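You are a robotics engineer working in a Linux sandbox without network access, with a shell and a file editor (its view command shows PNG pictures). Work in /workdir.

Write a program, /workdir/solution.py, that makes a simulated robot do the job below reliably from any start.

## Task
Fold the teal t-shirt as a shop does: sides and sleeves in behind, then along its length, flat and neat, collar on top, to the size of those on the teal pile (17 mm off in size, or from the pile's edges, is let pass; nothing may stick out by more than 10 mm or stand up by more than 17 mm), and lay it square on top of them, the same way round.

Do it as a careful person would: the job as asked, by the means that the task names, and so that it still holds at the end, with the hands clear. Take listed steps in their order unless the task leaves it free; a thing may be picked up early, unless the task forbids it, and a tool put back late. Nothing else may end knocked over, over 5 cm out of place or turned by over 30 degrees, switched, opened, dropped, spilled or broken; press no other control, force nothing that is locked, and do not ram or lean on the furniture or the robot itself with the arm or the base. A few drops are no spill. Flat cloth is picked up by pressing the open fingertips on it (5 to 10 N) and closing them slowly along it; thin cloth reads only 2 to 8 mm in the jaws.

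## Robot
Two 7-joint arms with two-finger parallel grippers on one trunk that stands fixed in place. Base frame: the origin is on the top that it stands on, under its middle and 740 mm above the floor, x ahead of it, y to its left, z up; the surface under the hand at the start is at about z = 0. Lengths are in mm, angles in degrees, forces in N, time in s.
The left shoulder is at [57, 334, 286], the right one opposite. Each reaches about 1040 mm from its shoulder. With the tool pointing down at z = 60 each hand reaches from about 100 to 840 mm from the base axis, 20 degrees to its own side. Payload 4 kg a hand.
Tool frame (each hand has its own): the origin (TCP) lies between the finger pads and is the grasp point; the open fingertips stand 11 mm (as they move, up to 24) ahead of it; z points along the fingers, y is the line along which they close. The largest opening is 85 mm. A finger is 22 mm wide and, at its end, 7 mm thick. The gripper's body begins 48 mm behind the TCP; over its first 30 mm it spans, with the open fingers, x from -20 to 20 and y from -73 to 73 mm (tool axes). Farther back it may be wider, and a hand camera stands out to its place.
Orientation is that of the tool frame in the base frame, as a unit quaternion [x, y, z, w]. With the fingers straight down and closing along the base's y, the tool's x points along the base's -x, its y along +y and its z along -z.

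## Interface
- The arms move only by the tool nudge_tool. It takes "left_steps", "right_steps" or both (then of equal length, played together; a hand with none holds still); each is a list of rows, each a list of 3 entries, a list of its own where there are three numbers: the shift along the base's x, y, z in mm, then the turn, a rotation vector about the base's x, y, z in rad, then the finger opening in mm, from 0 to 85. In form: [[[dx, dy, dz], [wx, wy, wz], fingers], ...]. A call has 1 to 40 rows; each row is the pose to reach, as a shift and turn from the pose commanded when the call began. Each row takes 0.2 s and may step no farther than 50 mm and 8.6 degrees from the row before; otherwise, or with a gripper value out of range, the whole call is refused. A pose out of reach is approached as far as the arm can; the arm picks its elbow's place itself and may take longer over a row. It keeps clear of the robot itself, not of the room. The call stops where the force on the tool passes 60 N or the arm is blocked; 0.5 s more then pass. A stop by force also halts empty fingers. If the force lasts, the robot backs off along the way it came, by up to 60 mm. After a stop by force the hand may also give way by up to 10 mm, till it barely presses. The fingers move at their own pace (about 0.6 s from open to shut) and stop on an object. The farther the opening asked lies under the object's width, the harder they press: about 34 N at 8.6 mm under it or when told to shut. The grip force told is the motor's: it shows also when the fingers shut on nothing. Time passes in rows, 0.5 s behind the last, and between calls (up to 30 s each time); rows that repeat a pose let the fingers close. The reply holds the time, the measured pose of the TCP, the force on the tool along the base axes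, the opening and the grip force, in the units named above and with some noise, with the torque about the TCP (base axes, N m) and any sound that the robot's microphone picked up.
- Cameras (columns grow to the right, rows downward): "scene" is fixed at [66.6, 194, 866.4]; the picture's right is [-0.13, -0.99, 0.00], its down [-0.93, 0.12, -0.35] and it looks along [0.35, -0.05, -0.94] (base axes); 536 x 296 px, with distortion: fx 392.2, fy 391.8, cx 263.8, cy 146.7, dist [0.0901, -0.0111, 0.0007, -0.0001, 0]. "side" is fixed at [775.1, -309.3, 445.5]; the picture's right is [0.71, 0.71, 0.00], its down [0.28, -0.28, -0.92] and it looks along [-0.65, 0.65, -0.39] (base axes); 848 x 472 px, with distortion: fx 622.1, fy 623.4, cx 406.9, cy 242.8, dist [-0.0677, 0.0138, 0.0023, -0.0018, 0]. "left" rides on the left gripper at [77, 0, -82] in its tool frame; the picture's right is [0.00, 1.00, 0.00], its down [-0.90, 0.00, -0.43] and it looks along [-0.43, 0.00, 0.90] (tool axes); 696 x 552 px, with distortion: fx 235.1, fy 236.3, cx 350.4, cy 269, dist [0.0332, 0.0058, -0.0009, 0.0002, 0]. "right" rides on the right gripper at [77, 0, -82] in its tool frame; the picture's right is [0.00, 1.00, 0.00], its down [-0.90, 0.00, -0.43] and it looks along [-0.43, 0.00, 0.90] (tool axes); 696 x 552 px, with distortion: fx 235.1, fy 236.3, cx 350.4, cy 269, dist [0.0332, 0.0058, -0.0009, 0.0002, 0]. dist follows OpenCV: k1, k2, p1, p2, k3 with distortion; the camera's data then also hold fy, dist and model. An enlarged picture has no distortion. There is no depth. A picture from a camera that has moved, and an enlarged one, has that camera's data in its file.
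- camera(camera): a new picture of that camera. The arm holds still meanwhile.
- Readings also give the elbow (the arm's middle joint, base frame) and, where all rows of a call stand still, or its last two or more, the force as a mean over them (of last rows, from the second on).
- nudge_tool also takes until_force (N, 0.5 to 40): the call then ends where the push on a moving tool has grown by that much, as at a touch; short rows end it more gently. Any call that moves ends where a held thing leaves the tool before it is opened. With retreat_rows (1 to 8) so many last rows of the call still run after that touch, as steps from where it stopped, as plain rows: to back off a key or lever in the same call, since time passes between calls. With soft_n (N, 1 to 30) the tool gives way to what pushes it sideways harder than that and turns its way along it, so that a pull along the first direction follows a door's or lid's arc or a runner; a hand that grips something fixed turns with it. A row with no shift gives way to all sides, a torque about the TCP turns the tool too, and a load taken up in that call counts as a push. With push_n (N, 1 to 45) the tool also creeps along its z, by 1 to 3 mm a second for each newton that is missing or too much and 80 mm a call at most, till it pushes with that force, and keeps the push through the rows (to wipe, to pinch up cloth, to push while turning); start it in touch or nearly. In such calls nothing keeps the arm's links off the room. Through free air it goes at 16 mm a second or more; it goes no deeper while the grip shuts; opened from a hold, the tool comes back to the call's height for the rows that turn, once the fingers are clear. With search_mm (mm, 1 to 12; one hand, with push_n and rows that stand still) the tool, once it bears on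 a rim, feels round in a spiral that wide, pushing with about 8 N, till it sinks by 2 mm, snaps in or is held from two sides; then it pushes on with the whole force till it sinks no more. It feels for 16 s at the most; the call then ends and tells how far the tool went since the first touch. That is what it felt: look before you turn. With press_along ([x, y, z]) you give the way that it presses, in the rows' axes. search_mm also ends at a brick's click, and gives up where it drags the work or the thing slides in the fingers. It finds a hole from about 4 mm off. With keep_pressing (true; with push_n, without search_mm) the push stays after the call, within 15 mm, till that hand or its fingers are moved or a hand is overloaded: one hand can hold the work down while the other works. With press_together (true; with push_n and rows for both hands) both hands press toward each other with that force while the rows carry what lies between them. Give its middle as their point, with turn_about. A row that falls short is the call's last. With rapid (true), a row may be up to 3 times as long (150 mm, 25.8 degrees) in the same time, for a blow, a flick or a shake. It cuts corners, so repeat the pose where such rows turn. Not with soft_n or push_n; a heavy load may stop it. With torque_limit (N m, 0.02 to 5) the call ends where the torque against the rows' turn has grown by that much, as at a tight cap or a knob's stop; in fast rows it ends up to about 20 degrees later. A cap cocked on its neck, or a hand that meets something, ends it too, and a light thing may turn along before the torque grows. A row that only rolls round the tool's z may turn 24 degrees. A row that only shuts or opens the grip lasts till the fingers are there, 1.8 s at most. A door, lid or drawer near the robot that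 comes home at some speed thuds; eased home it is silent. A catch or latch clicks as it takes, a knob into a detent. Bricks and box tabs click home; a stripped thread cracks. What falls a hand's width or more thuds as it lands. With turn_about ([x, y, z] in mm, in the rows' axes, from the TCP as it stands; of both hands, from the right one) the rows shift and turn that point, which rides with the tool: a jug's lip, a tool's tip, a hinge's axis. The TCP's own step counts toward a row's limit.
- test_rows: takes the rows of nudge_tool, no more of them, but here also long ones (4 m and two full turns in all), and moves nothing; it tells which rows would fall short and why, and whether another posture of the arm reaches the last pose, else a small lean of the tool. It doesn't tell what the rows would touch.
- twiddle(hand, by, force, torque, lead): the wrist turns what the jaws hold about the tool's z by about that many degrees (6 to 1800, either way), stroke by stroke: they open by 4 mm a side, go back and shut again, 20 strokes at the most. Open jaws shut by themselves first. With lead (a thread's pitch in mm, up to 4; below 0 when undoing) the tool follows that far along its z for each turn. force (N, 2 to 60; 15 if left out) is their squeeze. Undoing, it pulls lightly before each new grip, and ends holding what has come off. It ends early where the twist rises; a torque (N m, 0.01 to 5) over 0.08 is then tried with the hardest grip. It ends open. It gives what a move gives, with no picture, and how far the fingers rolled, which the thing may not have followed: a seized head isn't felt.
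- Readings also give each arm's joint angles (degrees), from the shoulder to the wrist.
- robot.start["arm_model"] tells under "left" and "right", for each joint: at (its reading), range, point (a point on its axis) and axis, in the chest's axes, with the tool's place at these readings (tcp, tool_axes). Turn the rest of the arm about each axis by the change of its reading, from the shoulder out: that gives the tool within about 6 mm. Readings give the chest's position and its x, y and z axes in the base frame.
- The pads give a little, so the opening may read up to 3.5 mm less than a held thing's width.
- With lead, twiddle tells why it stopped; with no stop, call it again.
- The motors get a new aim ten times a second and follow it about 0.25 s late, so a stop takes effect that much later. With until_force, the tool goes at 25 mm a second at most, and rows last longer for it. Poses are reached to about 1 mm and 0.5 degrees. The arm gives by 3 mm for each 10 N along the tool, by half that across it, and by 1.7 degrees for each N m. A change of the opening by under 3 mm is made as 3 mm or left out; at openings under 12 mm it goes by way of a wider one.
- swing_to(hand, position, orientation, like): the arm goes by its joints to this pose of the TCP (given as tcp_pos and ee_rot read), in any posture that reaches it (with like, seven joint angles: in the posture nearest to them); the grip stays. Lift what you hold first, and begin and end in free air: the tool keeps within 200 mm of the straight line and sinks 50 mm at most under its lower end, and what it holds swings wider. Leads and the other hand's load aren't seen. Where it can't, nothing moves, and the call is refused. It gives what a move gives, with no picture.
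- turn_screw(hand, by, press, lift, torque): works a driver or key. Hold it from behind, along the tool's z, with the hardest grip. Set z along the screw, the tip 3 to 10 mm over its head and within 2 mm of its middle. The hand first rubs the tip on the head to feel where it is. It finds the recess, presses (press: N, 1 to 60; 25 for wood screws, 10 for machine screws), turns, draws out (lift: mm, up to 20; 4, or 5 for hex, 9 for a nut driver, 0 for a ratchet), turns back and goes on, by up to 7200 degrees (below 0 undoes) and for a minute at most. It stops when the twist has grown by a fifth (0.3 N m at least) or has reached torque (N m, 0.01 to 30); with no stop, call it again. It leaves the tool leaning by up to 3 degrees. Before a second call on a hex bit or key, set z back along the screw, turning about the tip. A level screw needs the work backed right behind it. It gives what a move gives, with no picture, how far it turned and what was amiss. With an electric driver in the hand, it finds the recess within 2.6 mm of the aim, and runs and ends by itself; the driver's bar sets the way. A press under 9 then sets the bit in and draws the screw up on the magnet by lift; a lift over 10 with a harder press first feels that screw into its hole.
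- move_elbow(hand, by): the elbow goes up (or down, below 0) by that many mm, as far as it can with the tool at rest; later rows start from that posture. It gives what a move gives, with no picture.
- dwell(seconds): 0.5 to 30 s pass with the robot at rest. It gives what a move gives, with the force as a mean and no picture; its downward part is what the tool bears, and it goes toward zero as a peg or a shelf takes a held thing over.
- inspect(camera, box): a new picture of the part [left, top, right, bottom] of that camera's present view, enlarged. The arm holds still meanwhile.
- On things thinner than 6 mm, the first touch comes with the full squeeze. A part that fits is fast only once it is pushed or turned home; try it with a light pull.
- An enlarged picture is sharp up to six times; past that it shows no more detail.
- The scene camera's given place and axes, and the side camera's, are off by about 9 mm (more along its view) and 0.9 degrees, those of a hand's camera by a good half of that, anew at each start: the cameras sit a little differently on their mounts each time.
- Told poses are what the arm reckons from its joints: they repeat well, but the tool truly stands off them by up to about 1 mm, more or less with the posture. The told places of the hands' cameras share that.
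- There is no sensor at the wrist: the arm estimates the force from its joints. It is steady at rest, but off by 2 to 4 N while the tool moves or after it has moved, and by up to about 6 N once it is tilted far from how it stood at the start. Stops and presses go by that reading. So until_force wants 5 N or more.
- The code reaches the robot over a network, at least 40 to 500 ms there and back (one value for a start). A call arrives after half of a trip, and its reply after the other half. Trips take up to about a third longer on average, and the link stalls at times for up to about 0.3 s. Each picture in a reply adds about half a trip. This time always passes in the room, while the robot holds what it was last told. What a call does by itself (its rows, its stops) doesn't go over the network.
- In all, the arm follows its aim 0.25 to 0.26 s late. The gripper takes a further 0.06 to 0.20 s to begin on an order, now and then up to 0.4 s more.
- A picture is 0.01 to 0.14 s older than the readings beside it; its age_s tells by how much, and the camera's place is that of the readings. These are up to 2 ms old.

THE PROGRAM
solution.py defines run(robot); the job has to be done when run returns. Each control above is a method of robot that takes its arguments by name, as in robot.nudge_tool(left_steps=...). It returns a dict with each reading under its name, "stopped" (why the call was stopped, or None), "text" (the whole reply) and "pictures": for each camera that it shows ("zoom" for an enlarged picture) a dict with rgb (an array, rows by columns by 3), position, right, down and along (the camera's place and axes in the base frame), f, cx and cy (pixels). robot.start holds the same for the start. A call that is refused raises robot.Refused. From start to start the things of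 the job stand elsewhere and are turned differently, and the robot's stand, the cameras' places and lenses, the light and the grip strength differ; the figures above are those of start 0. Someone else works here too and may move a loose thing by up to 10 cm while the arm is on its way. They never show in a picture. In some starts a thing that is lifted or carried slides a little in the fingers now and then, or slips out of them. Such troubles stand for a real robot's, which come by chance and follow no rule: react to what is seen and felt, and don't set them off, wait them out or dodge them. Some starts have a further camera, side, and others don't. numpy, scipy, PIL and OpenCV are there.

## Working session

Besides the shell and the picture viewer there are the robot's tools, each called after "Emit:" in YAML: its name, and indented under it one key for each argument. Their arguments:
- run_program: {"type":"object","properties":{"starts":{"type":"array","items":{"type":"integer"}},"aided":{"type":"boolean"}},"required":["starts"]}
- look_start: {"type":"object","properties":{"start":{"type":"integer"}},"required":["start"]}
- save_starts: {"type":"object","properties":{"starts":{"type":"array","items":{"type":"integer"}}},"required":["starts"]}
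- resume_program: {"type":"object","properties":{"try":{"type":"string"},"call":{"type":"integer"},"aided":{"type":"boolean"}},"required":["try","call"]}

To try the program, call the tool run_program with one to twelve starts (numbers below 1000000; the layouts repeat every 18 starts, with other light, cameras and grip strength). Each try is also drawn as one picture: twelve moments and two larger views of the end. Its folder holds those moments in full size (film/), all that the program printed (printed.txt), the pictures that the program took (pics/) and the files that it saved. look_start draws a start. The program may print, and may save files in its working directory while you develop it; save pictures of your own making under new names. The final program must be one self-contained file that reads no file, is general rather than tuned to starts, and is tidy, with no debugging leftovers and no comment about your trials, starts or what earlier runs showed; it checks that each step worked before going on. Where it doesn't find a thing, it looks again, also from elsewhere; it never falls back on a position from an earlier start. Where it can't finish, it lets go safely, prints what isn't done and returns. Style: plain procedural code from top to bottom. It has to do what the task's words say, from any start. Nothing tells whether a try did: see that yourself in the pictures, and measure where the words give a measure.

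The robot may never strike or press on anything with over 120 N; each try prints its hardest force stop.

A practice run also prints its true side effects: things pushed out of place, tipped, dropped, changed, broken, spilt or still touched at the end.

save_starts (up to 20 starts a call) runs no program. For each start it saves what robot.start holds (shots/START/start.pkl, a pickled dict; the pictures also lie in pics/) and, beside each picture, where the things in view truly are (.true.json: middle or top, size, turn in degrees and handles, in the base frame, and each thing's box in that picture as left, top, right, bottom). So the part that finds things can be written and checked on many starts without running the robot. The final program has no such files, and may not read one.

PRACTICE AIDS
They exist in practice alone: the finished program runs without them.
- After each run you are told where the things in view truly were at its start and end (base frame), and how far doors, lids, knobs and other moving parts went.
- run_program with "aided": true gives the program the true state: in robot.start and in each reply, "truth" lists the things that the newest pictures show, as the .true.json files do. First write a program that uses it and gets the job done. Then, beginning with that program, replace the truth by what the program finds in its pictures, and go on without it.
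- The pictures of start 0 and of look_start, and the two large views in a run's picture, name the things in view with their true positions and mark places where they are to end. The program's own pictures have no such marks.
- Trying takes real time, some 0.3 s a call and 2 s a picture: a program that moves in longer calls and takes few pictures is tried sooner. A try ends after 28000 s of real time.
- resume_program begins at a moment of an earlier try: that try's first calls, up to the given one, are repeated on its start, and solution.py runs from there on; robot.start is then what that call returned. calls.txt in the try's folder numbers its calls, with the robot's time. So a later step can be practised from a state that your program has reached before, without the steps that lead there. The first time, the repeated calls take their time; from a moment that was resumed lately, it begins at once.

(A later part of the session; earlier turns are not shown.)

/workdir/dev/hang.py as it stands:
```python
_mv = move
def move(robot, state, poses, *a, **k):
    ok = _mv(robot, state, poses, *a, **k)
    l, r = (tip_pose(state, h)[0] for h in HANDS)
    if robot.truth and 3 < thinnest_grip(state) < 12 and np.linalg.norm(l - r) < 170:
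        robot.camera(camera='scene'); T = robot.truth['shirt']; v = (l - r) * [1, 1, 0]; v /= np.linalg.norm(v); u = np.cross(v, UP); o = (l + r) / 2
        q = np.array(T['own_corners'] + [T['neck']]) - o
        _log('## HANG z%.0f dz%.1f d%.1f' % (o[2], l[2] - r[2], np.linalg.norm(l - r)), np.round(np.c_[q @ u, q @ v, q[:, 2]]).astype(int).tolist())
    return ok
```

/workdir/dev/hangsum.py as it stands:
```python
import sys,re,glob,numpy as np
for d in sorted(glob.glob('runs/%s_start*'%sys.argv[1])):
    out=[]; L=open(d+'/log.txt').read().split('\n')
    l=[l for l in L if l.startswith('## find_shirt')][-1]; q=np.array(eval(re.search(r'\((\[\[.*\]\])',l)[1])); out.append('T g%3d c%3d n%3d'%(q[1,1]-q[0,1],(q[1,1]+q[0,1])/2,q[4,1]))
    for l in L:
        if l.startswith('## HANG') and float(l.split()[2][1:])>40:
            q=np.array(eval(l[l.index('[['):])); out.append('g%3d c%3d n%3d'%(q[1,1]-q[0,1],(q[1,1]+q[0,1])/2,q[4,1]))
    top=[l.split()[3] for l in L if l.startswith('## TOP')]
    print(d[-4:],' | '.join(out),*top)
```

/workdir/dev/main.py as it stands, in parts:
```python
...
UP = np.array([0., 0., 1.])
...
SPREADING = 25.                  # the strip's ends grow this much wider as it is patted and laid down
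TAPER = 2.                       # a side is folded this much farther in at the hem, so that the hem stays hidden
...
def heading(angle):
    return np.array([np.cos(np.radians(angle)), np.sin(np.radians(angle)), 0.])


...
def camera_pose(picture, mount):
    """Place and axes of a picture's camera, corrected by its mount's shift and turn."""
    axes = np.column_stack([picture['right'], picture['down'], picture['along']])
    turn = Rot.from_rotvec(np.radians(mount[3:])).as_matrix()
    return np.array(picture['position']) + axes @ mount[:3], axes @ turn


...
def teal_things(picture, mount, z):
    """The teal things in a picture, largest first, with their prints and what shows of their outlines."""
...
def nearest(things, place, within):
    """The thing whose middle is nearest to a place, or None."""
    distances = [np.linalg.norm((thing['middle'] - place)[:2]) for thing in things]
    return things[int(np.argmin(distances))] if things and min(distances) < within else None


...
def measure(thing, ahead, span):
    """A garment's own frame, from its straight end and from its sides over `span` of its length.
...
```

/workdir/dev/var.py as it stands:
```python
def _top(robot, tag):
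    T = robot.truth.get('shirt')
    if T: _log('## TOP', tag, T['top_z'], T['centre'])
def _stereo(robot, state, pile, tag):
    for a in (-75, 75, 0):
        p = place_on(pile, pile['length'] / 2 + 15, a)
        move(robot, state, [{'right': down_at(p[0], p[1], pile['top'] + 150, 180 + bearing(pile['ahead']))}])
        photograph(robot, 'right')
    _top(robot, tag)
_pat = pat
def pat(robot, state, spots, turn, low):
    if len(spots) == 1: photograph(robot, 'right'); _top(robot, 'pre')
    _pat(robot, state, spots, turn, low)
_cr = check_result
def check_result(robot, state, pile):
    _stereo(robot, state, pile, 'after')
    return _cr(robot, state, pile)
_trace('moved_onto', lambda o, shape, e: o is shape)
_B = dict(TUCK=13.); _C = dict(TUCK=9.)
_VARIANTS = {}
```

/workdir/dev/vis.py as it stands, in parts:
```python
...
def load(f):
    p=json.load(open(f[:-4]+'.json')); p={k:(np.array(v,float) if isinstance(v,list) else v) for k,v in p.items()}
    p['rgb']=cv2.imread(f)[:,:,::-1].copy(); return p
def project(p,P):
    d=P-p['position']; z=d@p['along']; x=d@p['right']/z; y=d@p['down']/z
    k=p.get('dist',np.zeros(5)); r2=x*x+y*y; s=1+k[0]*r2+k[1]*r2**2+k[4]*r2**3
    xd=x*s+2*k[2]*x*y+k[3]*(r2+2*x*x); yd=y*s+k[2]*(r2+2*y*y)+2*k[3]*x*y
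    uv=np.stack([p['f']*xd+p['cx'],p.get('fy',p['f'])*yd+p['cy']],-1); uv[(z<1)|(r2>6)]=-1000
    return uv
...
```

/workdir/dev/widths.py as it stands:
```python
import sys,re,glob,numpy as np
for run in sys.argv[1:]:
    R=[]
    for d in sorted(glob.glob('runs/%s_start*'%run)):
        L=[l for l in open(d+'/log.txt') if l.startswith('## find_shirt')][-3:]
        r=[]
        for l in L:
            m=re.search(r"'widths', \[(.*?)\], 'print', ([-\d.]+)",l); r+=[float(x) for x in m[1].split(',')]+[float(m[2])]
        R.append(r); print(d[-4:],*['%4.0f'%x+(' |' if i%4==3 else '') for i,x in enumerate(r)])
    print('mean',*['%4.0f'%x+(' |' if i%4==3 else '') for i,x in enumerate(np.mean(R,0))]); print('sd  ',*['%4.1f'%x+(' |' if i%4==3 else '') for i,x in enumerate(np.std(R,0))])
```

```bash
cd /workdir; python3 dev/extent.py 021; grep -h "check_result" runs/021_start*/log.txt | cut -c1-260; python3 - <<'E'
import json,glob
print(json.dumps(json.load(open(glob.glob('shots/0/pics/*scene.true.json')[0]))['things'])[:2500])
E
```

```text
  2520   119  -116   -99    90  -106   235   196   184   189   188    -3    -6
  2521   120  -113   -98    98   -98   233   196   180   189   194     0     1
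  2522   123  -117  -100    97   -98   240   195   178   187   195    -1    -0
  2523   124  -119  -101    94  -102   243   195   174   183   195     1    -4
  2524   117  -117  -104    93  -100   235   193   175   184   193    -3    -4
  2526   116  -121  -104   104   -88   237   192   171   179   190     2     8
  2527   120  -119  -103    90  -101   239   191   178   183   186    -1    -7
  2529   117  -120  -102   103   -98   237   201   178   186   201    -0     3
  2530   121  -116   -98    93   -99   237   192   175   183   190    -2    -3
  2534   116  -119  -103   103  -106   235   209   178   190   209    -1    -2
  2535   122  -113  -104    97   -96   235   193   180   189   192    -1     1
  2537   119  -116  -100    87  -106   235   193   179   188   188    -4    -8
        fold  tips  neck  left right     L     W    wF    wM    wS    cF    cS
   021   119  -117  -101    96  -100   237   195   178   186   193    -1    -2
    sd   2.5   2.3   2.2   5.4   4.9   2.8   4.8   3.3   3.4   6.0   1.7   4.4
## check_result ([], 'END', [[-80, -4, 54], [-96, 38, 47], [-15, -71, 55], [-34, 12, 48], [-97, -16, 48]], [[-76, -107, 34], [108, -89, 48], [105, 89, 53], [-91, 87, 43]], 70.0, 2175)
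## check_result ([], 'END', [[-88, -29, 47], [-84, 16, 53], [-40, -45, 60], [-38, 7, 47], [-96, -1, 45]], [[107, -90, 59], [107, 90, 54], [-87, 97, 52], [-84, -96, 47]], 72.0, 2422)
## check_result ([], 'END', [[-94, -36, 46], [-76, 15, 55], [-50, -53, 58], [-40, 9, 57], [-100, -3, 43]], [[104, -88, 62], [112, 83, 56], [-95, 96, 51], [-86, -98, 46]], 72.0, 2275)
## check_result ([], 'END', [[-78, -17, 53], [-92, 38, 48], [-27, -71, 58], [-38, 32, 47], [-100, -9, 43]], [[-80, -103, 45], [119, -81, 53], [111, 81, 53], [-99, 77, 63]], 69.0, 2193)
## check_result ([], 'END', [[-80, -9, 58], [-89, 30, 49], [-33, -59, 55], [-45, 9, 47], [-101, -6, 45]], [[109, -89, 56], [108, 85, 50], [-92, 89, 50], [-93, -102, 45]], 69.0, 2224)
## check_result ([], 'END', [[-90, -11, 50], [-87, 39, 51], [-49, -46, 56], [-38, 6, 48], [-101, -1, 45]], [[-88, -87, 59], [105, -83, 62], [108, 85, 51], [-89, 100, 59]], 70.0, 2315)
## check_result ([], 'END', [[-89, -35, 48], [-88, 48, 43], [-18, -69, 58], [-42, 0, 47], [-102, -8, 43]], [[114, -83, 51], [107, 88, 54], [-101, 70, 55], [-92, -89, 54]], 69.0, 2325)
## check_result ([], 'END', [[-88, -40, 48], [-86, 21, 49], [-57, -50, 63], [-32, -4, 47], [-99, 3, 44]], [[-85, -95, 54], [109, -86, 52], [111, 79, 57], [-97, 101, 56]], 70.0, 2210)
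## check_result ([], 'END', [[-81, -35, 51], [-82, 10, 50], [-41, -65, 55], [-43, 10, 56], [-99, 6, 43]], [[-84, -93, 49], [114, -84, 56], [110, 87, 54], [-95, 94, 51]], 70.0, 2359)
## check_result (["its width is +23 mm off the pile's"], 'END', [[-87, -13, 49], [-86, 29, 51], [-49, -52, 55], [-49, 10, 47], [-103, 7, 43]], [[-82, -108, 42], [110, -78, 55], [105, 85, 44], [-94, 102, 52]], 68.0, 2243)
## check_result ([], 'END', [[-91, -32, 49], [-84, 6, 53], [-43, -54, 57], [-38, -5, 47], [-99, 8, 53]], [[-79, -96, 45], [108, -86, 54], [110, 87, 53], [-95, 96, 51]], 69.0, 2132)
## check_result ([], 'END', [[-89, -29, 48], [-82, 13, 55], [-31, -68, 55], [-38, 6, 58], [-96, -10, 48]], [[111, -91, 59], [113, 84, 53], [-99, 79, 57], [-74, -105, 36]], 71.0, 2253)
[{"name": "teal t-shirt", "centre": [371.0, 119.0, 2.0], "corners": [[597.0, -55.0, 2.0], [608.0, 278.0, 2.0], [264.0, 375.0, 3.0], [248.0, -129.0, 3.0]], "top_z": 8.0, "own_corners": [[597.0, -55.0, 2.0], [608.0, 278.0, 2.0], [264.0, 375.0, 3.0], [248.0, -129.0, 3.0]], "lies_open": 1.0, "neck": [168.0, 126.0, 2.0], "box": [170, 50, 409, 247]}, {"name": "folded teal t-shirt", "centre": [419.0, -300.0, 31.0], "size": [189.0, 229.0, 21.0], "yaw": 110.0, "tilt": 0, "foot_top_z": [21.0, 42.0], "box": [416, 46, 528, 149]}, {"name": "folded teal t-shirt", "centre": [406.0, -299.0, 10.0], "size": [189.0, 229.0, 21.0], "yaw": 107.0, "tilt": 0, "foot_top_z": [-2.0, 22.0], "box": [404, 82, 515, 155]}]
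```

```bash
cd /workdir; python3 dev/widths.py 021; python3 dev/hangsum.py 021 | head -40; grep -h "## find_shirt" runs/021_start2534/log.txt | cut -c1-260
```

```text
2520  240  248  272  -40 |  173  176  177    2 |  179  179  183    2 |
2521  243  248  276  -39 |  172  175  177   -0 |  180  180  186   -1 |
2522  247  251  280  -41 |  167  173  177    1 |  180  177  184    1 |
2523  240  247  279  -40 |  170  169  171   -0 |  176  171  178   -2 |
2524  239  248  270  -41 |  171  175  178   -3 |  180  180  183   -6 |
2526  239  243  273  -44 |  165  168  167   -5 |  173  174  172   -4 |
2527  241  252  276  -35 |  182  182  171   -1 |  190  184  177   -0 |
2529  248  251  276  -36 |  174  172  174    6 |  186  176  180    6 |
2530  247  252  274  -38 |  175  172  172    8 |  185  176  177    8 |
2534  240  249  274  -38 |  173  173  172    4 |  182  177  179    5 |
2535  252  254  278  -37 |  170  171  177   11 |  179  177  184   12 |
2537  248  254  275  -36 |  180  175  173    4 |  189  179  179    4 |
mean  244  250  275  -39 |  173  173  174    2 |  181  177  180    2 |
sd    4.2  3.0  2.8  2.5 |  4.5  3.6  3.3  4.5 |  5.0  3.2  3.7  4.9 |
2520 T g 45 c -1 n  5 | g 14 c  3 n-12 | g 35 c  6 n -8 | g 44 c  4 n -8 | g 43 c 17 n-11 78.0 70.0
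2521 T g 54 c -6 n -4 | g 47 c -6 n -5 | g 49 c -1 n -3 | g 38 c -7 n -4 | g 45 c -3 n  3 77.0 72.0
2522 T g 43 c-15 n -2 | g 32 c -9 n -3 | g 40 c -3 n -2 | g 43 c -2 n  0 | g 48 c-10 n -6 75.0 72.0
2523 T g 39 c -1 n  1 | g 41 c  7 n  1 | g 45 c 11 n -3 | g 48 c 14 n -1 | g 57 c 15 n -2 80.0 69.0
2524 T g 56 c  3 n -6 | g 28 c  2 n  0 | g 42 c  4 n -7 | g 40 c  4 n -9 | g 38 c 11 n -7 73.0 69.0
2526 T g 30 c  5 n  0 | g 29 c  1 n  0 | g 41 c  4 n  2 | g 41 c 10 n  3 | g 49 c 14 n  1 75.0 70.0
2527 T g 59 c  0 n  0 | g 49 c  0 n -4 | g 60 c -9 n -5 | g 74 c -2 n -1 | g 83 c  9 n -6 74.0 69.0
2529 T g 55 c-10 n  7 | g 29 c -6 n  9 | g 40 c -9 n  6 | g 41 c -7 n  6 | g 61 c -7 n  5 74.0 70.0
2530 T g 52 c-11 n  8 | g 35 c-10 n  6 | g 39 c -8 n  2 | g 44 c-10 n  2 | g 43 c-10 n  7 78.0 70.0
2534 T g 47 c  0 n  6 | g 28 c 11 n -4 | g 43 c  2 n -7 | g 40 c  0 n -6 | g 38 c 10 n  8 76.0 68.0
2535 T g 40 c-11 n  5 | g 26 c-13 n -1 | g 35 c-14 n  3 | g 36 c-12 n  1 | g 37 c-10 n  9 73.0 69.0
2537 T g 54 c-12 n -1 | g 39 c -4 n-14 | g 47 c -2 n-12 | g 39 c -7 n-18 | g 38 c -7 n -9 76.0 71.0
## find_shirt ([575.5, 84.1, 3.0, 446.4, 1.0], 'widths', [330.9, 331.1, 396.7], 'print', -0.9, ([[0, -165, 2], [-1, 167, 2], [-347, 253, 3], [-346, -251, 3], [-435, 1, 2]], 8.0))
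## find_shirt ([601.5, 84.4, 2.9, 446.0, 1.0], 'widths', [329.9, 331.4, 397.3], 'print', -0.7, ([[0, -165, 2], [-1, 167, 2], [-347, 254, 3], [-347, -251, 2], [-435, 1, 2]], 7.0))
## find_shirt ([599.9, 91.4, 4.1, 439.4, 1.0], 'widths', [240.2, 248.7, 273.5], 'print', -38.0, ([[-2, -58, 2], [3, 122, 4], [-343, 214, 2], [-343, 27, 1], [-430, -37, 2]], 22.0))
## find_shirt ([604.8, 66.0, 2.5, 439.1, 1.0], 'widths', [173.3, 173.2, 171.7], 'print', 3.7, ([[-3, -27, 2], [0, 24, 2], [-336, -73, 9], [-343, 62, 1], [-427, 6, 2]], 22.0))
## find_shirt ([601.7, 65.5, 2.2, 431.3, 1.0], 'widths', [181.7, 177.3, 179.0], 'print', 4.9, ([[-2, -23, 2], [0, 24, 1], [-333, -72, 5], [-339, 63, 1], [-421, 6, 2]], 18.0))
```

```bash
cd /workdir; for r in 012 013 014 019 020 021; do echo "== $r"; d=$(ls -d runs/${r}_start* | head -1); grep -E "^(SPREADING|TAPER|LENGTH_ALLOWANCE|SIDE_ALLOWANCE|TUCK|PINCH_INSET|SIDE_OPENING) " $d/solution.py | cut -c1-30 | tr -s ' ' | tr '\n' ';'; echo; python3 dev/widths.py $r 2>&1| tail -2; ALL=0 python3 dev/extent.py $r 2>&1 | tail -2; done
```

```text
== 012
SIDE_OPENING = 44. ;SIDE_ALLOWANCE = 5. ;LENGTH_ALLOWANCE = 11. ;SPREADING = 16. ;TAPER = 2. ;PINCH_INSET = 30. ;TUCK = 17. ;
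mean  250  253  278  -37 |  180  176  173    0 |  187  179  179   -0 |
sd    2.8  1.1  2.9  1.0 |  4.7  3.2  2.7  2.2 |  6.1  3.1  2.8  3.0 |
   012   121  -119  -105   104   -93   241   197   182   189   195     4     4
    sd   3.0   2.9   2.1   8.1   5.0   4.1   7.8   5.8   7.2   7.8   4.8   6.0
== 013
SIDE_OPENING = 44. ;SIDE_ALLOWANCE = 5. ;LENGTH_ALLOWANCE = 11. ;SPREADING = 15. ;TAPER = 2. ;PINCH_INSET = 30. ;TUCK = 16. ;
mean  251  253  279  -37 |  182  176  172    1 |  189  178  177    1 |
sd    4.2  2.2  3.0  1.4 |  5.3  3.4  2.2  2.9 |  6.1  3.6  2.3  2.7 |
   013   121  -120  -106   100   -95   241   195   180   186   194     3     3
    sd   2.1   3.2   2.7   4.9   4.8   3.3   8.0   3.6   4.4   8.5   2.7   2.8
== 014
SIDE_OPENING = 44. ;SIDE_ALLOWANCE = 5. ;LENGTH_ALLOWANCE = 11. ;SPREADING = 21. ;TAPER = 4. ;PINCH_INSET = 30. ;TUCK = 16. ;
mean  248  253  279  -37 |  172  172  177    4 |  181  174  182    5 |
sd    4.3  2.5  3.1  1.6 |  3.4  2.5  2.9  3.4 |  4.3  2.9  2.8  3.7 |
   014   121  -122  -108    99   -98   243   197   177   186   196     0     0
    sd   2.1   3.5   4.9   5.8   5.3   4.0   5.3   3.8   4.2   5.3   1.7   5.1
== 019
SIDE_OPENING = 44. ;SIDE_ALLOWANCE = 5. ;LENGTH_ALLOWANCE = 4. ;SPREADING = 23. ;TAPER = 3. ;PINCH_INSET = 30. ;TUCK = 16. ;
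mean  243  250  277  -38 |  173  174  175    1 |  181  176  180    0 |
sd    6.6  3.7  4.1  1.8 |  3.3  2.7  2.5  3.7 |  3.1  3.0  2.2  4.4 |
   019   120  -117  -101    95   -99   237   194   178   186   193    -2    -2
    sd   2.5   2.6   3.2   6.2   5.0   1.6   5.9   4.2   4.9   6.2   1.9   4.8
== 020
SIDE_OPENING = 44. ;SIDE_ALLOWANCE = 5. ;LENGTH_ALLOWANCE = 4. ;SPREADING = 23. ;TAPER = 3. ;PINCH_INSET = 30. ;TUCK = 16. ;
mean  243  250  276  -37 |  173  173  176    1 |  182  176  182    2 |
sd    6.0  3.7  3.1  1.2 |  4.3  2.8  2.0  3.0 |  3.4  2.9  1.6  3.4 |
   020   119  -118  -103    97   -98   237   195   178   186   193    -2    -0
    sd   2.5   3.2   2.6   5.6   4.0   2.5   5.0   3.5   4.4   4.5   2.2   4.4
== 021
SIDE_OPENING = 44. ;SIDE_ALLOWANCE = 5. ;LENGTH_ALLOWANCE = 2. ;SPREADING = 25. ;TAPER = 2. ;PINCH_INSET = 30. ;TUCK = 16. ;
mean  244  250  275  -39 |  173  173  174    2 |  181  177  180    2 |
sd    4.2  3.0  2.8  2.5 |  4.5  3.6  3.3  4.5 |  5.0  3.2  3.7  4.9 |
   021   119  -117  -101    96  -100   237   195   178   186   193    -1    -2
    sd   2.5   2.3   2.2   5.4   4.9   2.8   4.8   3.3   3.4   6.0   1.7   4.4
```

```bash
cd /workdir; sed -i 's/^LENGTH_ALLOWANCE = 2\. /LENGTH_ALLOWANCE = -2./' dev/main.py; grep -n "^LENGTH_ALLOWANCE" dev/main.py
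python3 - <<'E'
s=open('dev/var.py').read()
import re
s=s[:s.index('_B = dict')]
s+="""_A = dict(SPREADING=35., TAPER=2.); _B = dict(SPREADING=40., TAPER=0.)
_VARIANTS = {k: (_A if k % 2 == 0 else _B) for k in range(18)}
"""
open('dev/var.py','w').write(s)
E
cat dev/var.py | tail -4; cat dev/main.py dev/wrap.py dev/var.py dev/hang.py > solution.py; python3 -c "import ast;ast.parse(open('solution.py').read())"
```

```text
25:LENGTH_ALLOWANCE = -2.           # the same for the fold along the length
    return _cr(robot, state, pile)
_trace('moved_onto', lambda o, shape, e: o is shape)
_A = dict(SPREADING=35., TAPER=2.); _B = dict(SPREADING=40., TAPER=0.)
_VARIANTS = {k: (_A if k % 2 == 0 else _B) for k in range(18)}
```

Emit:
run_program:
  starts: [2880,2881,2882,2883,2884,2885,2886,2887,2888,2889,2890,2891]
  aided: true

```text
start 2880: the program ran to its end; ended at 249 s after 107 calls; force stops 0; side effects: none; picture: runs/022_start2880/film.png
truly, at the start (base frame, mm): teal t-shirt middle [371.0, 119.0, 2.0], its own corners (two of the hem, then the upper outer ends) [[597.0, -55.0, 2.0], [608.0, 278.0, 2.0], [264.0, 375.0, 3.0], [248.0, -129.0, 3.0]], the middle of its top edge [168.0, 126.0, 2.0], 100% lying open; folded teal t-shirt middle [419.0, -300.0, 31.0], turned 110.0 degrees; folded teal t-shirt middle [406.0, -299.0, 10.0], turned 107.0 degrees
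truly, at the end (base frame, mm): teal t-shirt middle [430.0, -294.0, 53.0], its own corners (two of the hem, then the upper outer ends) [[338.0, -334.0, 44.0], [316.0, -305.0, 50.0], [387.0, -362.0, 61.0], [377.0, -268.0, 51.0]], the middle of its top edge [328.0, -326.0, 55.0], 27% lying open; folded teal t-shirt middle [419.0, -300.0, 31.0], turned 110.0 degrees; folded teal t-shirt middle [406.0, -299.0, 10.0], turned 107.0 degrees
The shirt is folded and lies square on the pile.

start 2881: the program ran to its end; ended at 274 s after 113 calls; force stops 0; side effects: none; picture: runs/022_start2881/film.png
truly, at the start (base frame, mm): teal t-shirt middle [301.0, 131.0, 2.0], its own corners (two of the hem, then the upper outer ends) [[541.0, -24.0, 2.0], [524.0, 309.0, 2.0], [174.0, 377.0, 3.0], [199.0, -127.0, 3.0]], the middle of its top edge [98.0, 120.0, 2.0], 100% lying open; folded teal t-shirt middle [351.0, -311.0, 31.0], turned 80.0 degrees; folded teal t-shirt middle [343.0, -297.0, 10.0], turned 77.0 degrees
truly, at the end (base frame, mm): teal t-shirt middle [361.0, -314.0, 53.0], its own corners (two of the hem, then the upper outer ends) [[266.0, -313.0, 49.0], [261.0, -260.0, 52.0], [314.0, -377.0, 58.0], [309.0, -307.0, 59.0]], the middle of its top edge [256.0, -277.0, 48.0], 27% lying open; folded teal t-shirt middle [351.0, -311.0, 31.0], turned 80.0 degrees; folded teal t-shirt middle [343.0, -297.0, 10.0], turned 77.0 degrees
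The shirt is folded and lies square on the pile.

start 2882: the program ran to its end; ended at 309 s after 113 calls; force stops 0; side effects: none; picture: runs/022_start2882/film.png
truly, at the start (base frame, mm): teal t-shirt middle [339.0, 79.0, 2.0], its own corners (two of the hem, then the upper outer ends) [[542.0, -121.0, 2.0], [593.0, 208.0, 2.0], [265.0, 346.0, 3.0], [187.0, -153.0, 3.0]], the middle of its top edge [138.0, 110.0, 2.0], 100% lying open; folded teal t-shirt middle [336.0, -401.0, 31.0], turned 86.0 degrees; folded teal t-shirt middle [326.0, -388.0, 10.0], turned 84.0 degrees
truly, at the end (base frame, mm): teal t-shirt middle [343.0, -403.0, 52.0], its own corners (two of the hem, then the upper outer ends) [[242.0, -432.0, 46.0], [235.0, -366.0, 52.0], [294.0, -464.0, 57.0], [298.0, -383.0, 52.0]], the middle of its top edge [234.0, -386.0, 54.0], 28% lying open; folded teal t-shirt middle [336.0, -401.0, 31.0], turned 86.0 degrees; folded teal t-shirt middle [326.0, -388.0, 10.0], turned 84.0 degrees
The shirt is folded and lies square on the pile.

start 2883: the program ran to its end; ended at 275 s after 108 calls; force stops 0; side effects: none; picture: runs/022_start2883/film.png
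truly, at the start (base frame, mm): teal t-shirt middle [387.0, 34.0, 2.0], its own corners (two of the hem, then the upper outer ends) [[614.0, -139.0, 2.0], [623.0, 194.0, 2.0], [279.0, 289.0, 3.0], [266.0, -215.0, 3.0]], the middle of its top edge [184.0, 39.0, 2.0], 100% lying open; folded teal t-shirt middle [342.0, -345.0, 31.0], turned 117.0 degrees; folded teal t-shirt middle [330.0, -340.0, 10.0], turned 115.0 degrees
truly, at the end (base frame, mm): teal t-shirt middle [349.0, -341.0, 50.0], its own corners (two of the hem, then the upper outer ends) [[307.0, -483.0, 39.0], [232.0, -348.0, 48.0], [286.0, -343.0, 47.0], [332.0, -434.0, 48.0]], the middle of its top edge [241.0, -371.0, 46.0], 33% lying open; folded teal t-shirt middle [342.0, -345.0, 31.0], turned 117.0 degrees; folded teal t-shirt middle [330.0, -340.0, 10.0], turned 115.0 degrees
Not done as asked: the shirt lies on the pile, but its left edge is +17 mm from the pile's; its right edge is +28 mm from the pile's; its width is +45 mm off the pile's

start 2884: the program ran to its end; ended at 291 s after 113 calls; force stops 0; side effects: none; picture: runs/022_start2884/film.png
truly, at the start (base frame, mm): teal t-shirt middle [322.0, 59.0, 2.0], its own corners (two of the hem, then the upper outer ends) [[537.0, -128.0, 2.0], [568.0, 203.0, 2.0], [232.0, 321.0, 3.0], [184.0, -181.0, 3.0]], the middle of its top edge [120.0, 79.0, 2.0], 100% lying open; folded teal t-shirt middle [312.0, -357.0, 31.0], turned 65.0 degrees; folded teal t-shirt middle [308.0, -351.0, 10.0], turned 62.0 degrees
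truly, at the end (base frame, mm): teal t-shirt middle [324.0, -366.0, 53.0], its own corners (two of the hem, then the upper outer ends) [[230.0, -334.0, 46.0], [238.0, -309.0, 49.0], [256.0, -408.0, 58.0], [275.0, -364.0, 47.0]], the middle of its top edge [233.0, -302.0, 51.0], 27% lying open; folded teal t-shirt middle [312.0, -357.0, 31.0], turned 65.0 degrees; folded teal t-shirt middle [308.0, -351.0, 10.0], turned 62.0 degrees
The shirt is folded and lies square on the pile.

start 2885: the program ran to its end; ended at 276 s after 113 calls; force stops 0; side effects: none; picture: runs/022_start2885/film.png
truly, at the start (base frame, mm): teal t-shirt middle [324.0, 143.0, 2.0], its own corners (two of the hem, then the upper outer ends) [[560.0, -16.0, 2.0], [550.0, 316.0, 2.0], [201.0, 391.0, 3.0], [219.0, -112.0, 2.0]], the middle of its top edge [121.0, 136.0, 2.0], 100% lying open; folded teal t-shirt middle [418.0, -292.0, 31.0], turned 85.0 degrees; folded teal t-shirt middle [408.0, -278.0, 10.0], turned 82.0 degrees
truly, at the end (base frame, mm): teal t-shirt middle [426.0, -294.0, 53.0], its own corners (two of the hem, then the upper outer ends) [[322.0, -326.0, 51.0], [312.0, -242.0, 53.0], [390.0, -363.0, 55.0], [370.0, -315.0, 52.0]], the middle of its top edge [320.0, -258.0, 54.0], 27% lying open; folded teal t-shirt middle [418.0, -292.0, 31.0], turned 85.0 degrees; folded teal t-shirt middle [408.0, -278.0, 10.0], turned 82.0 degrees
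The shirt is folded and lies square on the pile.

start 2886: the program ran to its end; ended at 270 s after 116 calls; force stops 0; side effects: none; picture: runs/022_start2886/film.png
truly, at the start (base frame, mm): teal t-shirt middle [320.0, 54.0, 2.0], its own corners (two of the hem, then the upper outer ends) [[568.0, -87.0, 2.0], [532.0, 244.0, 2.0], [179.0, 293.0, 3.0], [235.0, -208.0, 2.0]], the middle of its top edge [118.0, 33.0, 2.0], 100% lying open; folded teal t-shirt middle [312.0, -365.0, 31.0], turned 117.0 degrees; folded teal t-shirt middle [300.0, -359.0, 10.0], turned 114.0 degrees
truly, at the end (base frame, mm): teal t-shirt middle [317.0, -361.0, 53.0], its own corners (two of the hem, then the upper outer ends) [[247.0, -416.0, 48.0], [213.0, -389.0, 46.0], [298.0, -439.0, 58.0], [283.0, -387.0, 47.0]], the middle of its top edge [213.0, -398.0, 46.0], 28% lying open; folded teal t-shirt middle [313.0, -365.0, 31.0], turned 117.0 degrees; folded teal t-shirt middle [300.0, -359.0, 10.0], turned 114.0 degrees
The shirt is folded and lies square on the pile.

start 2887: the program ran to its end; ended at 264 s after 107 calls; force stops 0; side effects: none; picture: runs/022_start2887/film.png
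truly, at the start (base frame, mm): teal t-shirt middle [352.0, 103.0, 2.0], its own corners (two of the hem, then the upper outer ends) [[584.0, -62.0, 2.0], [582.0, 271.0, 2.0], [236.0, 354.0, 3.0], [238.0, -150.0, 3.0]], the middle of its top edge [149.0, 102.0, 2.0], 100% lying open; folded teal t-shirt middle [321.0, -362.0, 31.0], turned 61.0 degrees; folded teal t-shirt middle [318.0, -355.0, 10.0], turned 58.0 degrees
truly, at the end (base frame, mm): teal t-shirt middle [329.0, -373.0, 52.0], its own corners (two of the hem, then the upper outer ends) [[238.0, -342.0, 48.0], [245.0, -306.0, 49.0], [261.0, -407.0, 57.0], [292.0, -334.0, 51.0]], the middle of its top edge [243.0, -305.0, 53.0], 27% lying open; folded teal t-shirt middle [321.0, -362.0, 31.0], turned 61.0 degrees; folded teal t-shirt middle [318.0, -355.0, 10.0], turned 58.0 degrees
The shirt is folded and lies square on the pile.

start 2888: the program ran to its end; ended at 268 s after 113 calls; force stops 0; side effects: none; picture: runs/022_start2888/film.png
truly, at the start (base frame, mm): teal t-shirt middle [342.0, 27.0, 2.0], its own corners (two of the hem, then the upper outer ends) [[579.0, -131.0, 2.0], [567.0, 201.0, 2.0], [218.0, 275.0, 3.0], [234.0, -226.0, 4.0]], the middle of its top edge [139.0, 19.0, 2.0], 100% lying open; folded teal t-shirt middle [312.0, -354.0, 31.0], turned 76.0 degrees; folded teal t-shirt middle [304.0, -342.0, 10.0], turned 74.0 degrees
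truly, at the end (base frame, mm): teal t-shirt middle [322.0, -356.0, 53.0], its own corners (two of the hem, then the upper outer ends) [[214.0, -380.0, 46.0], [225.0, -297.0, 49.0], [258.0, -391.0, 64.0], [286.0, -351.0, 53.0]], the middle of its top edge [223.0, -309.0, 50.0], 28% lying open; folded teal t-shirt middle [312.0, -354.0, 31.0], turned 76.0 degrees; folded teal t-shirt middle [304.0, -342.0, 10.0], turned 74.0 degrees
Not done as asked: the shirt lies on the pile, but its width is +17 mm off the pile's

start 2889: the program ran to its end; ended at 266 s after 113 calls; force stops 0; side effects: none; picture: runs/022_start2889/film.png
truly, at the start (base frame, mm): teal t-shirt middle [299.0, 94.0, 2.0], its own corners (two of the hem, then the upper outer ends) [[538.0, -62.0, 2.0], [522.0, 271.0, 2.0], [173.0, 340.0, 3.0], [196.0, -164.0, 3.0]], the middle of its top edge [96.0, 84.0, 2.0], 100% lying open
truly, at the end (base frame, mm): teal t-shirt middle [349.0, -391.0, 52.0], its own corners (two of the hem, then the upper outer ends) [[268.0, -428.0, 50.0], [239.0, -374.0, 48.0], [300.0, -443.0, 65.0], [298.0, -399.0, 46.0]], the middle of its top edge [239.0, -382.0, 50.0], 29% lying open; folded teal t-shirt middle [338.0, -391.0, 31.0], turned 95.0 degrees; folded teal t-shirt middle [325.0, -388.0, 10.0], turned 93.0 degrees
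Not done as asked: the shirt lies on the pile, but its width is +24 mm off the pile's

start 2890: the program ran to its end; ended at 275 s after 114 calls; force stops 0; side effects: none; picture: runs/022_start2890/film.png
truly, at the start (base frame, mm): teal t-shirt middle [301.0, 79.0, 2.0], its own corners (two of the hem, then the upper outer ends) [[515.0, -109.0, 2.0], [547.0, 223.0, 2.0], [211.0, 342.0, 3.0], [162.0, -161.0, 3.0]], the middle of its top edge [99.0, 99.0, 2.0], 100% lying open; folded teal t-shirt middle [317.0, -398.0, 31.0], turned 102.0 degrees; folded teal t-shirt middle [303.0, -398.0, 10.0], turned 99.0 degrees
truly, at the end (base frame, mm): teal t-shirt middle [327.0, -402.0, 53.0], its own corners (two of the hem, then the upper outer ends) [[224.0, -467.0, 46.0], [226.0, -398.0, 48.0], [285.0, -475.0, 59.0], [288.0, -416.0, 49.0]], the middle of its top edge [220.0, -429.0, 46.0], 27% lying open; folded teal t-shirt middle [317.0, -398.0, 31.0], turned 102.0 degrees; folded teal t-shirt middle [303.0, -398.0, 10.0], turned 99.0 degrees
The shirt is folded and lies square on the pile.

start 2891: the program ran to its end; ended at 287 s after 107 calls; force stops 0; side effects: none; picture: runs/022_start2891/film.png
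truly, at the start (base frame, mm): teal t-shirt middle [370.0, 96.0, 2.0], its own corners (two of the hem, then the upper outer ends) [[611.0, -57.0, 2.0], [592.0, 276.0, 2.0], [241.0, 342.0, 3.0], [270.0, -162.0, 3.0]], the middle of its top edge [167.0, 85.0, 2.0], 100% lying open; folded teal t-shirt middle [342.0, -350.0, 31.0], turned 94.0 degrees; folded teal t-shirt middle [328.0, -345.0, 10.0], turned 91.0 degrees
truly, at the end (base frame, mm): teal t-shirt middle [353.0, -350.0, 52.0], its own corners (two of the hem, then the upper outer ends) [[263.0, -390.0, 51.0], [242.0, -315.0, 53.0], [310.0, -412.0, 59.0], [295.0, -370.0, 47.0]], the middle of its top edge [239.0, -334.0, 51.0], 30% lying open; folded teal t-shirt middle [342.0, -350.0, 31.0], turned 94.0 degrees; folded teal t-shirt middle [328.0, -345.0, 10.0], turned 91.0 degrees
Not done as asked: the shirt lies on the pile, but its width is +23 mm off the pile's
```

```bash
cd /workdir; python3 dev/widths.py 022; python3 dev/extent.py 022; python3 dev/final_view.py /tmp/f022.png 022
```

```text
2880  236  242  270  -40 |  166  167  166    7 |  174  170  172    8 |
2881  235  241  270  -42 |  169  170  173   11 |  179  175  177   14 |
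2882  242  243  265  -43 |  181  172  171    9 |  188  177  178   10 |
2883  241  243  265  -43 |  213  212  203   28 |  216  213  204   28 |
2884  239  244  272  -42 |  179  171  171    8 |  186  178  177    9 |
2885  240  243  271  -42 |  178  175  175   13 |  190  180  180   14 |
2886  239  242  272  -40 |  170  170  175   10 |  184  177  182   10 |
2887  240  242  272  -41 |  170  172  174   11 |  177  173  181    9 |
2888  241  243  268  -41 |  182  180  177   12 |  195  184  181    9 |
2889  237  241  263  -42 |  172  178  182   13 |  182  183  190   14 |
2890  243  245  275  -42 |  182  173  168    7 |  189  177  177    7 |
2891  230  241  267  -41 |  184  182  184   17 |  193  186  189   19 |
mean  239  242  269  -42 |  179  177  177   12 |  188  181  182   13 |
sd    3.6  1.2  3.5  1.0 | 11.7 11.6  9.5  5.5 | 10.5 10.5  8.2  5.7 |
  2880   119  -115   -99   103   -95   234   197   170   186   195     0     5
  2881   116  -123  -101    96   -92   239   187   175   179   185    -2     1
  2882   112  -129  -109    98  -100   241   198   176   187   194    -0    -1
  2883   116  -123  -102   107  -122   239   229   211   224   213    -5    -0
  2884   121  -113  -100    97   -96   234   193   176   184   189    -4     3
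  2885   114  -123  -109   103   -94   237   197   183   187   194    -2     4
  2886   112  -122  -104   105   -95   234   200   174   185   197     0     5
  2887   118  -118  -102    95  -103   235   198   177   188   195    -5    -3
  2888   117  -120  -103   107   -97   237   203   183   194   203    -3     5
  2889   120  -118  -101   108  -102   238   210   188   200   208     4     3
  2890   116  -124  -104    89  -103   240   192   173   186   190    -3    -6
  2891   120  -122  -105   106  -104   242   211   189   201   202    -1     4
        fold  tips  neck  left right     L     W    wF    wM    wS    cF    cS
   022   117  -121  -103   101  -100   238   201   181   192   197    -2     2
    sd   2.9   4.2   3.1   5.8   7.8   2.8  10.6  10.7  11.4   7.9   2.4   3.4
```

View /tmp/f022.png

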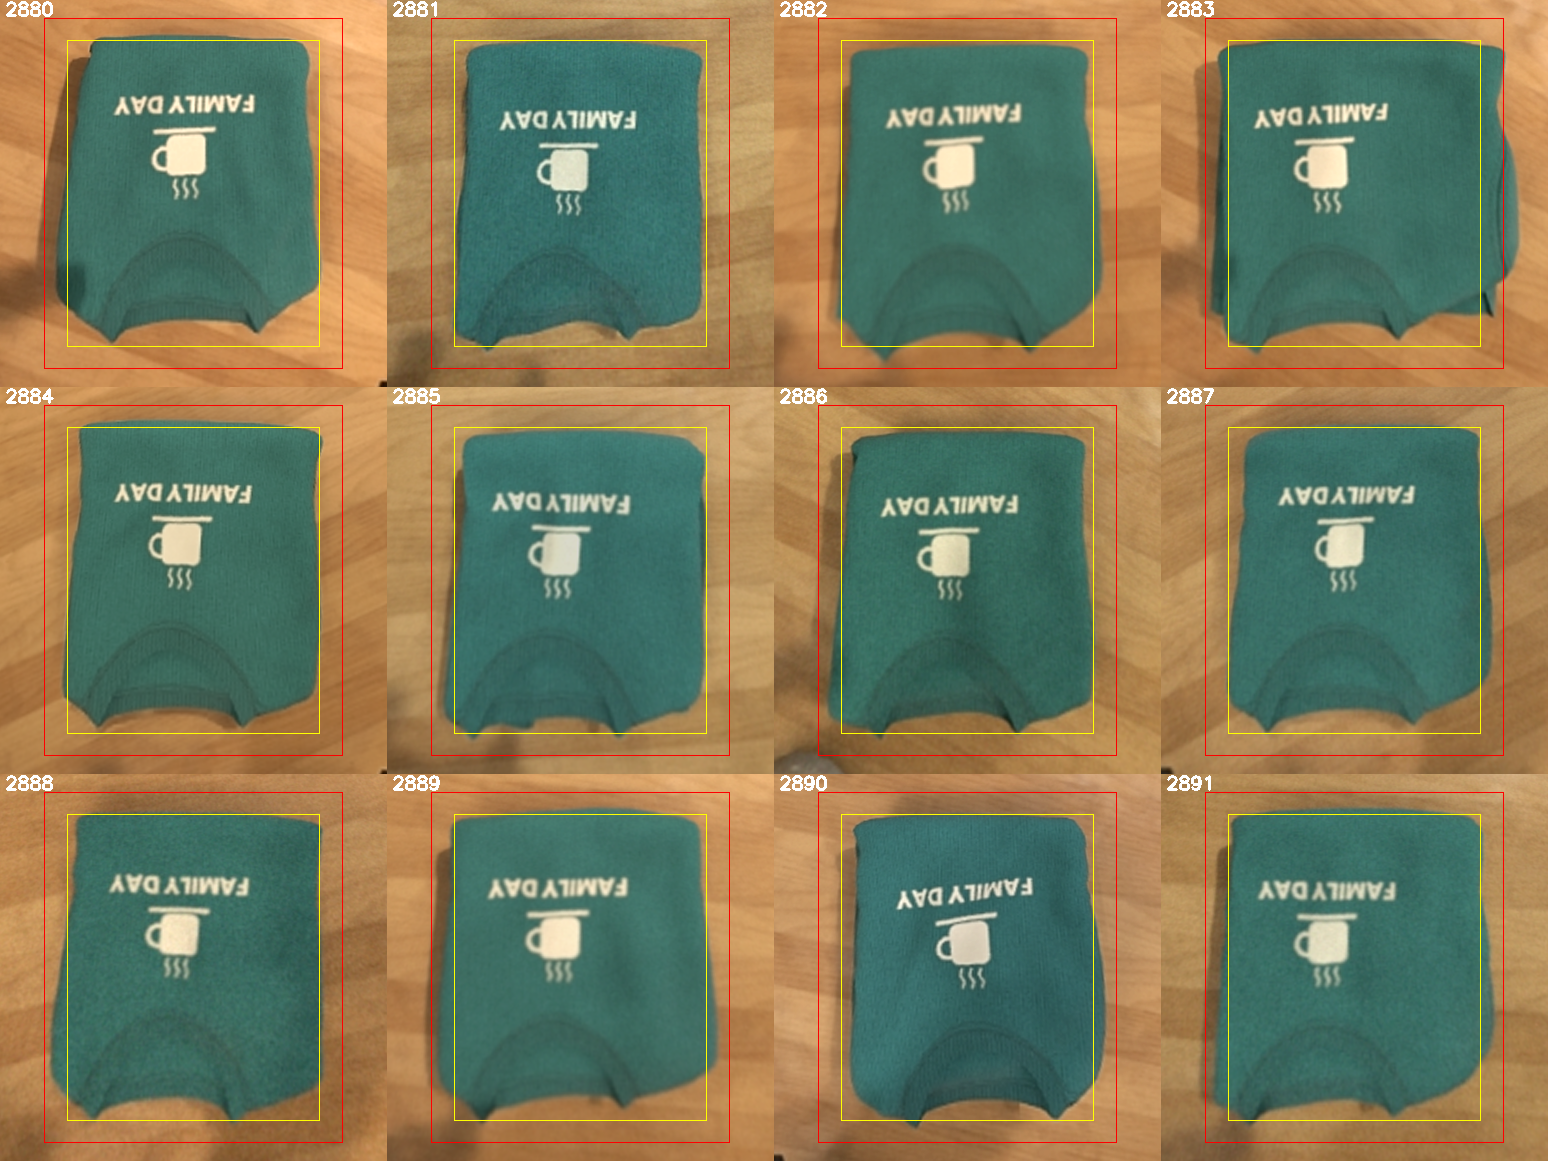

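```bash
cd /workdir; cat > dev/pile_cmp.py <<'E'
import os,sys,glob,json,pickle; sys.path.insert(0,'dev')
from vis import *
from main import camera_pose, teal_things
res=.4; g=np.arange(140,-140,-res); U,V=np.meshgrid(g,g,indexing='ij'); ims=[]
for d in sys.argv[2:]:
    s=d.split('start')[1]
    T=[t for f in glob.glob('shots/%d/pics/*.true.json'%(int(s)%18)) for t in json.load(open(f))['things']]
    pile=max([t for t in T if t['name'].startswith('folded')],key=lambda t:t['centre'][2])
    b=np.radians(pile['yaw']-90); u=np.array([np.cos(b),np.sin(b),0]); v=np.array([-np.sin(b),np.cos(b),0]); c=np.array(pile['centre'])*[1,1,0]
    F=sorted(glob.glob(d+'/pics/*_right.png')); m=pickle.load(open(d+'/state.pkl','rb'))[0]['right']
    P=[load(f) for f in F]
    k=[i for i,p in enumerate(P[:7]) if np.linalg.norm(np.array(p['position'])[:2]-c[:2])<110][-1]
    for p,z in ((P[k],38),(P[-1],53)):
        pl,ax=camera_pose(p,m); p['position']=pl; p['right'],p['down'],p['along']=ax.T
        uv=project(p,c+U[...,None]*u+V[...,None]*v+[0,0,z]).astype(np.float32); im=cv2.remap(p['rgb'],uv[...,0],uv[...,1],cv2.INTER_CUBIC)[:,:,::-1]
        im=np.clip(im*(120/np.median(im[300:400,200:260,1])),0,255).astype(np.uint8).copy()
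        px=lambda a,b:(int((140-b)/res),int((140-a)/res))
        cv2.rectangle(im,px(114.5,94.5),px(-114.5,-94.5),(0,255,255),1); ims.append(im)
cv2.imwrite(sys.argv[1],np.vstack([np.hstack(ims[i:i+2]) for i in range(0,len(ims),2)]))
E
python3 dev/pile_cmp.py /tmp/pc.png runs/021_start2521 runs/021_start2535
```

```text
(no output)
```

View /tmp/pc.png

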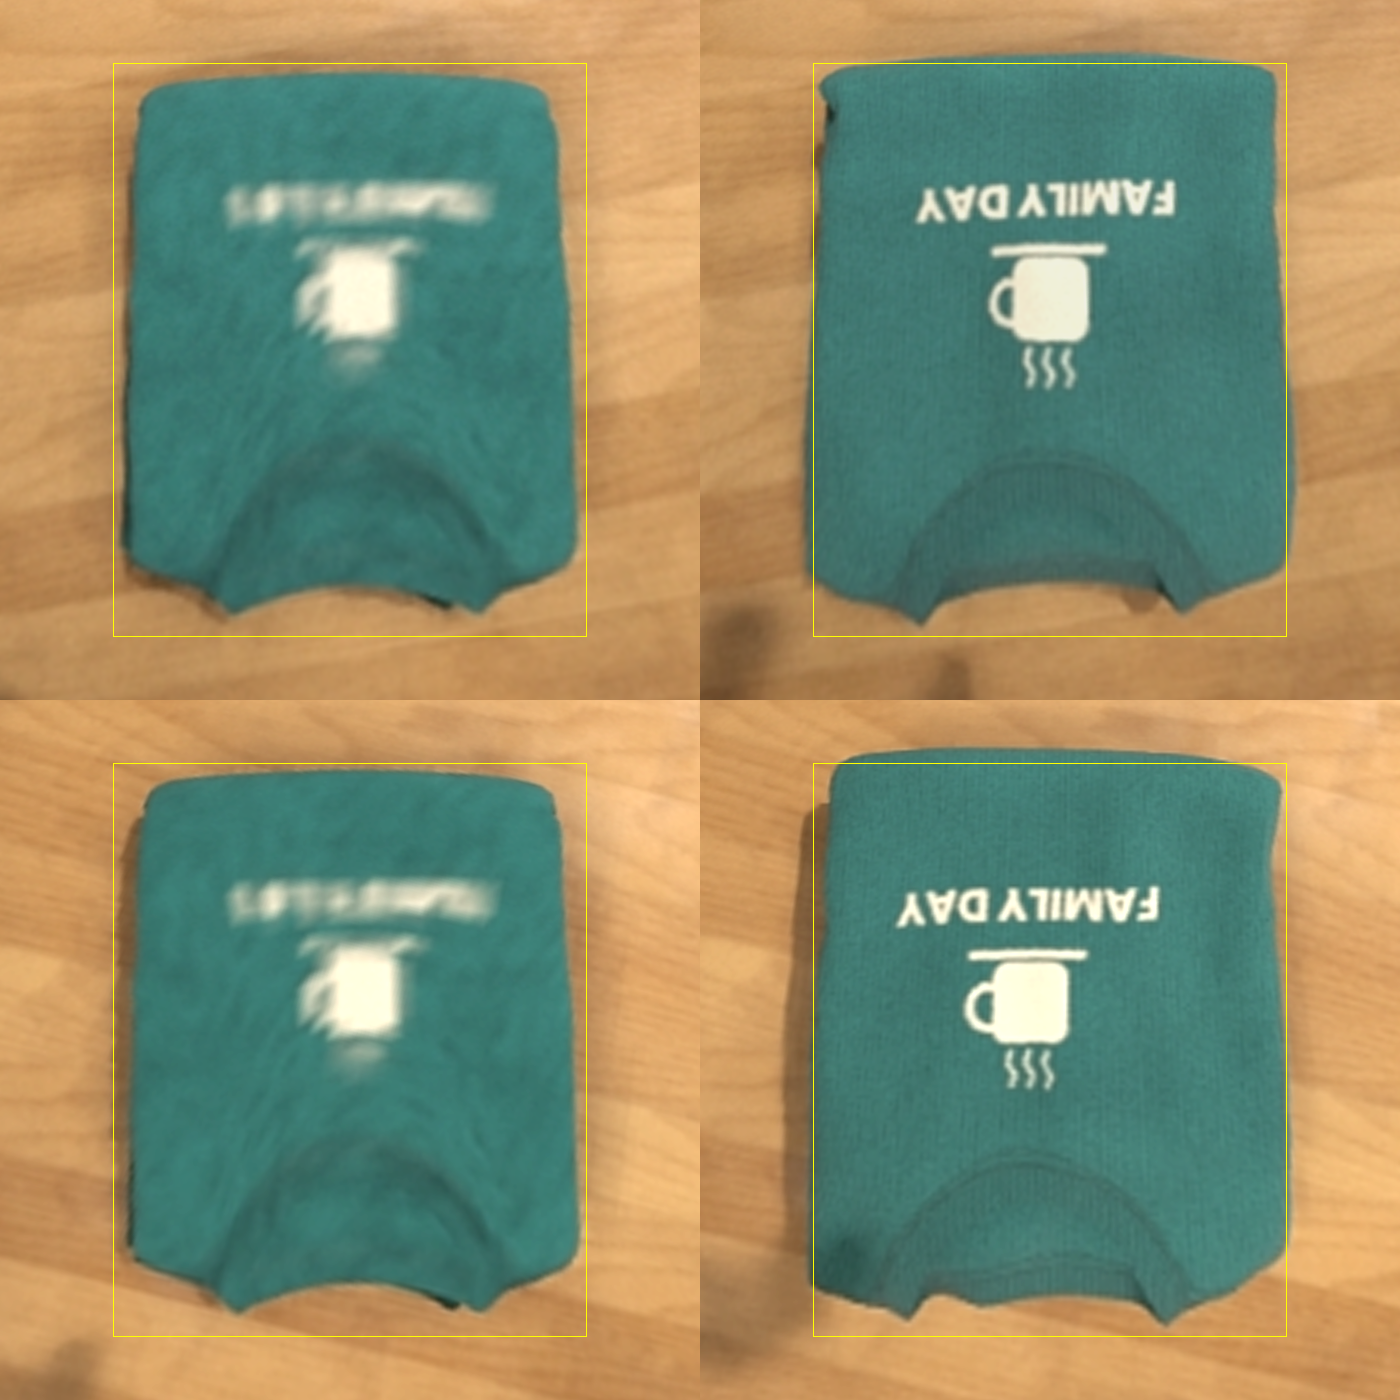

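```bash
cd /workdir; cat > dev/pile3d.py <<'E'
import os,sys,glob,json,pickle; sys.path.insert(0,'dev')
from vis import *
from main import *
# pile outline extents by view and plane height
for d in sys.argv[1:]:
    s=d.split('start')[1]
    T=[t for f in glob.glob('shots/%d/pics/*.true.json'%(int(s)%18)) for t in json.load(open(f))['things']]
    pile=max([t for t in T if t['name'].startswith('folded')],key=lambda t:t['centre'][2])
    u=heading(pile['yaw']-90); v=np.cross(UP,u); c=np.array(pile['centre'])*[1,1,0]
    M=pickle.load(open(d+'/state.pkl','rb'))[0]
    rays={k:[] for k in ('tl','tr','pr')}
    for f in sorted(glob.glob(d+'/pics/*_right.png'))[:-5]:
        p=load(f); pl,ax=camera_pose(p,M['right'])
        t=nearest(teal_things(p,M['right'],28.),c,60)
        if not t or t['seen']<.9 or not 30000<t['area']<45000 or t['print'] is None: continue
        o=t['outline']; a,b=(o-c)@u,(o-c)@v
        for k,sel in (('tl',(b>30)&(b<70)),('tr',(b<-30)&(b>-70))):
            rays[k].append((pl,o[sel][a[sel].argmin()]-pl))
        rays['pr'].append((pl,t['print']-pl))
    out=[]
    for k,R in rays.items():
        A=np.zeros((3,3));B=np.zeros(3)
        for o,w in R:
            w=w/np.linalg.norm(w);P=np.eye(3)-np.outer(w,w);A+=P;B+=P@o
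        x=np.linalg.solve(A,B); out.append('%s n%d %.1f %.1f %.1f'%(k,len(R),(x-c)@u,(x-c)@v,x[2]))
    p=load(sorted(glob.glob(d+'/pics/*_left.png'))[1]); t=teal_things(p,M['left'],3.)[0]; sh=measure(t,t['middle']-t['print'],.5)
    tips=[(sh['back'][sel].max(),sh['across'][sel][sh['back'][sel].argmax()]) for sel in ((sh['across']>30)&(sh['across']<70),(sh['across']<-30)&(sh['across']>-70))]
    print(s,out,'| flat tips',np.round(tips,1).tolist(),'print back %.1f'%((sh['end']-sh['print'])@sh['ahead']))
E
python3 dev/pile3d.py runs/021_start252[1-6] runs/021_start2535
```

```text
2521 ['tl n8 -111.5 49.4 22.7', 'tr n8 -110.7 -51.6 23.6', 'pr n8 39.7 -3.5 37.8'] | flat tips [[445.3, 52.6], [444.8, -54.7]] print back 293.0
2522 ['tl n7 -106.8 48.2 31.6', 'tr n7 -106.6 -50.3 31.6', 'pr n7 40.2 -5.0 37.5'] | flat tips [[449.1, 52.9], [448.7, -52.3]] print back 304.9
2523 ['tl n7 -107.6 43.8 31.0', 'tr n7 -105.1 -53.3 33.9', 'pr n7 40.8 -4.6 37.1'] | flat tips [[447.9, 53.8], [447.2, -52.2]] print back 294.1
2524 ['tl n7 -109.9 47.7 28.3', 'tr n7 -109.7 -46.7 28.7', 'pr n7 39.1 -2.8 36.7'] | flat tips [[446.0, 54.4], [446.1, -52.1]] print back 293.4
2526 ['tl n7 -107.3 45.4 31.4', 'tr n7 -105.1 -51.2 33.6', 'pr n7 36.4 -4.9 37.0'] | flat tips [[446.8, 54.1], [446.4, -52.7]] print back 294.4
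2535 ['tl n7 -108.6 45.5 31.2', 'tr n7 -108.4 -51.0 33.2', 'pr n7 39.1 -5.0 37.1'] | flat tips [[447.8, 53.9], [447.7, -53.1]] print back 293.2
```

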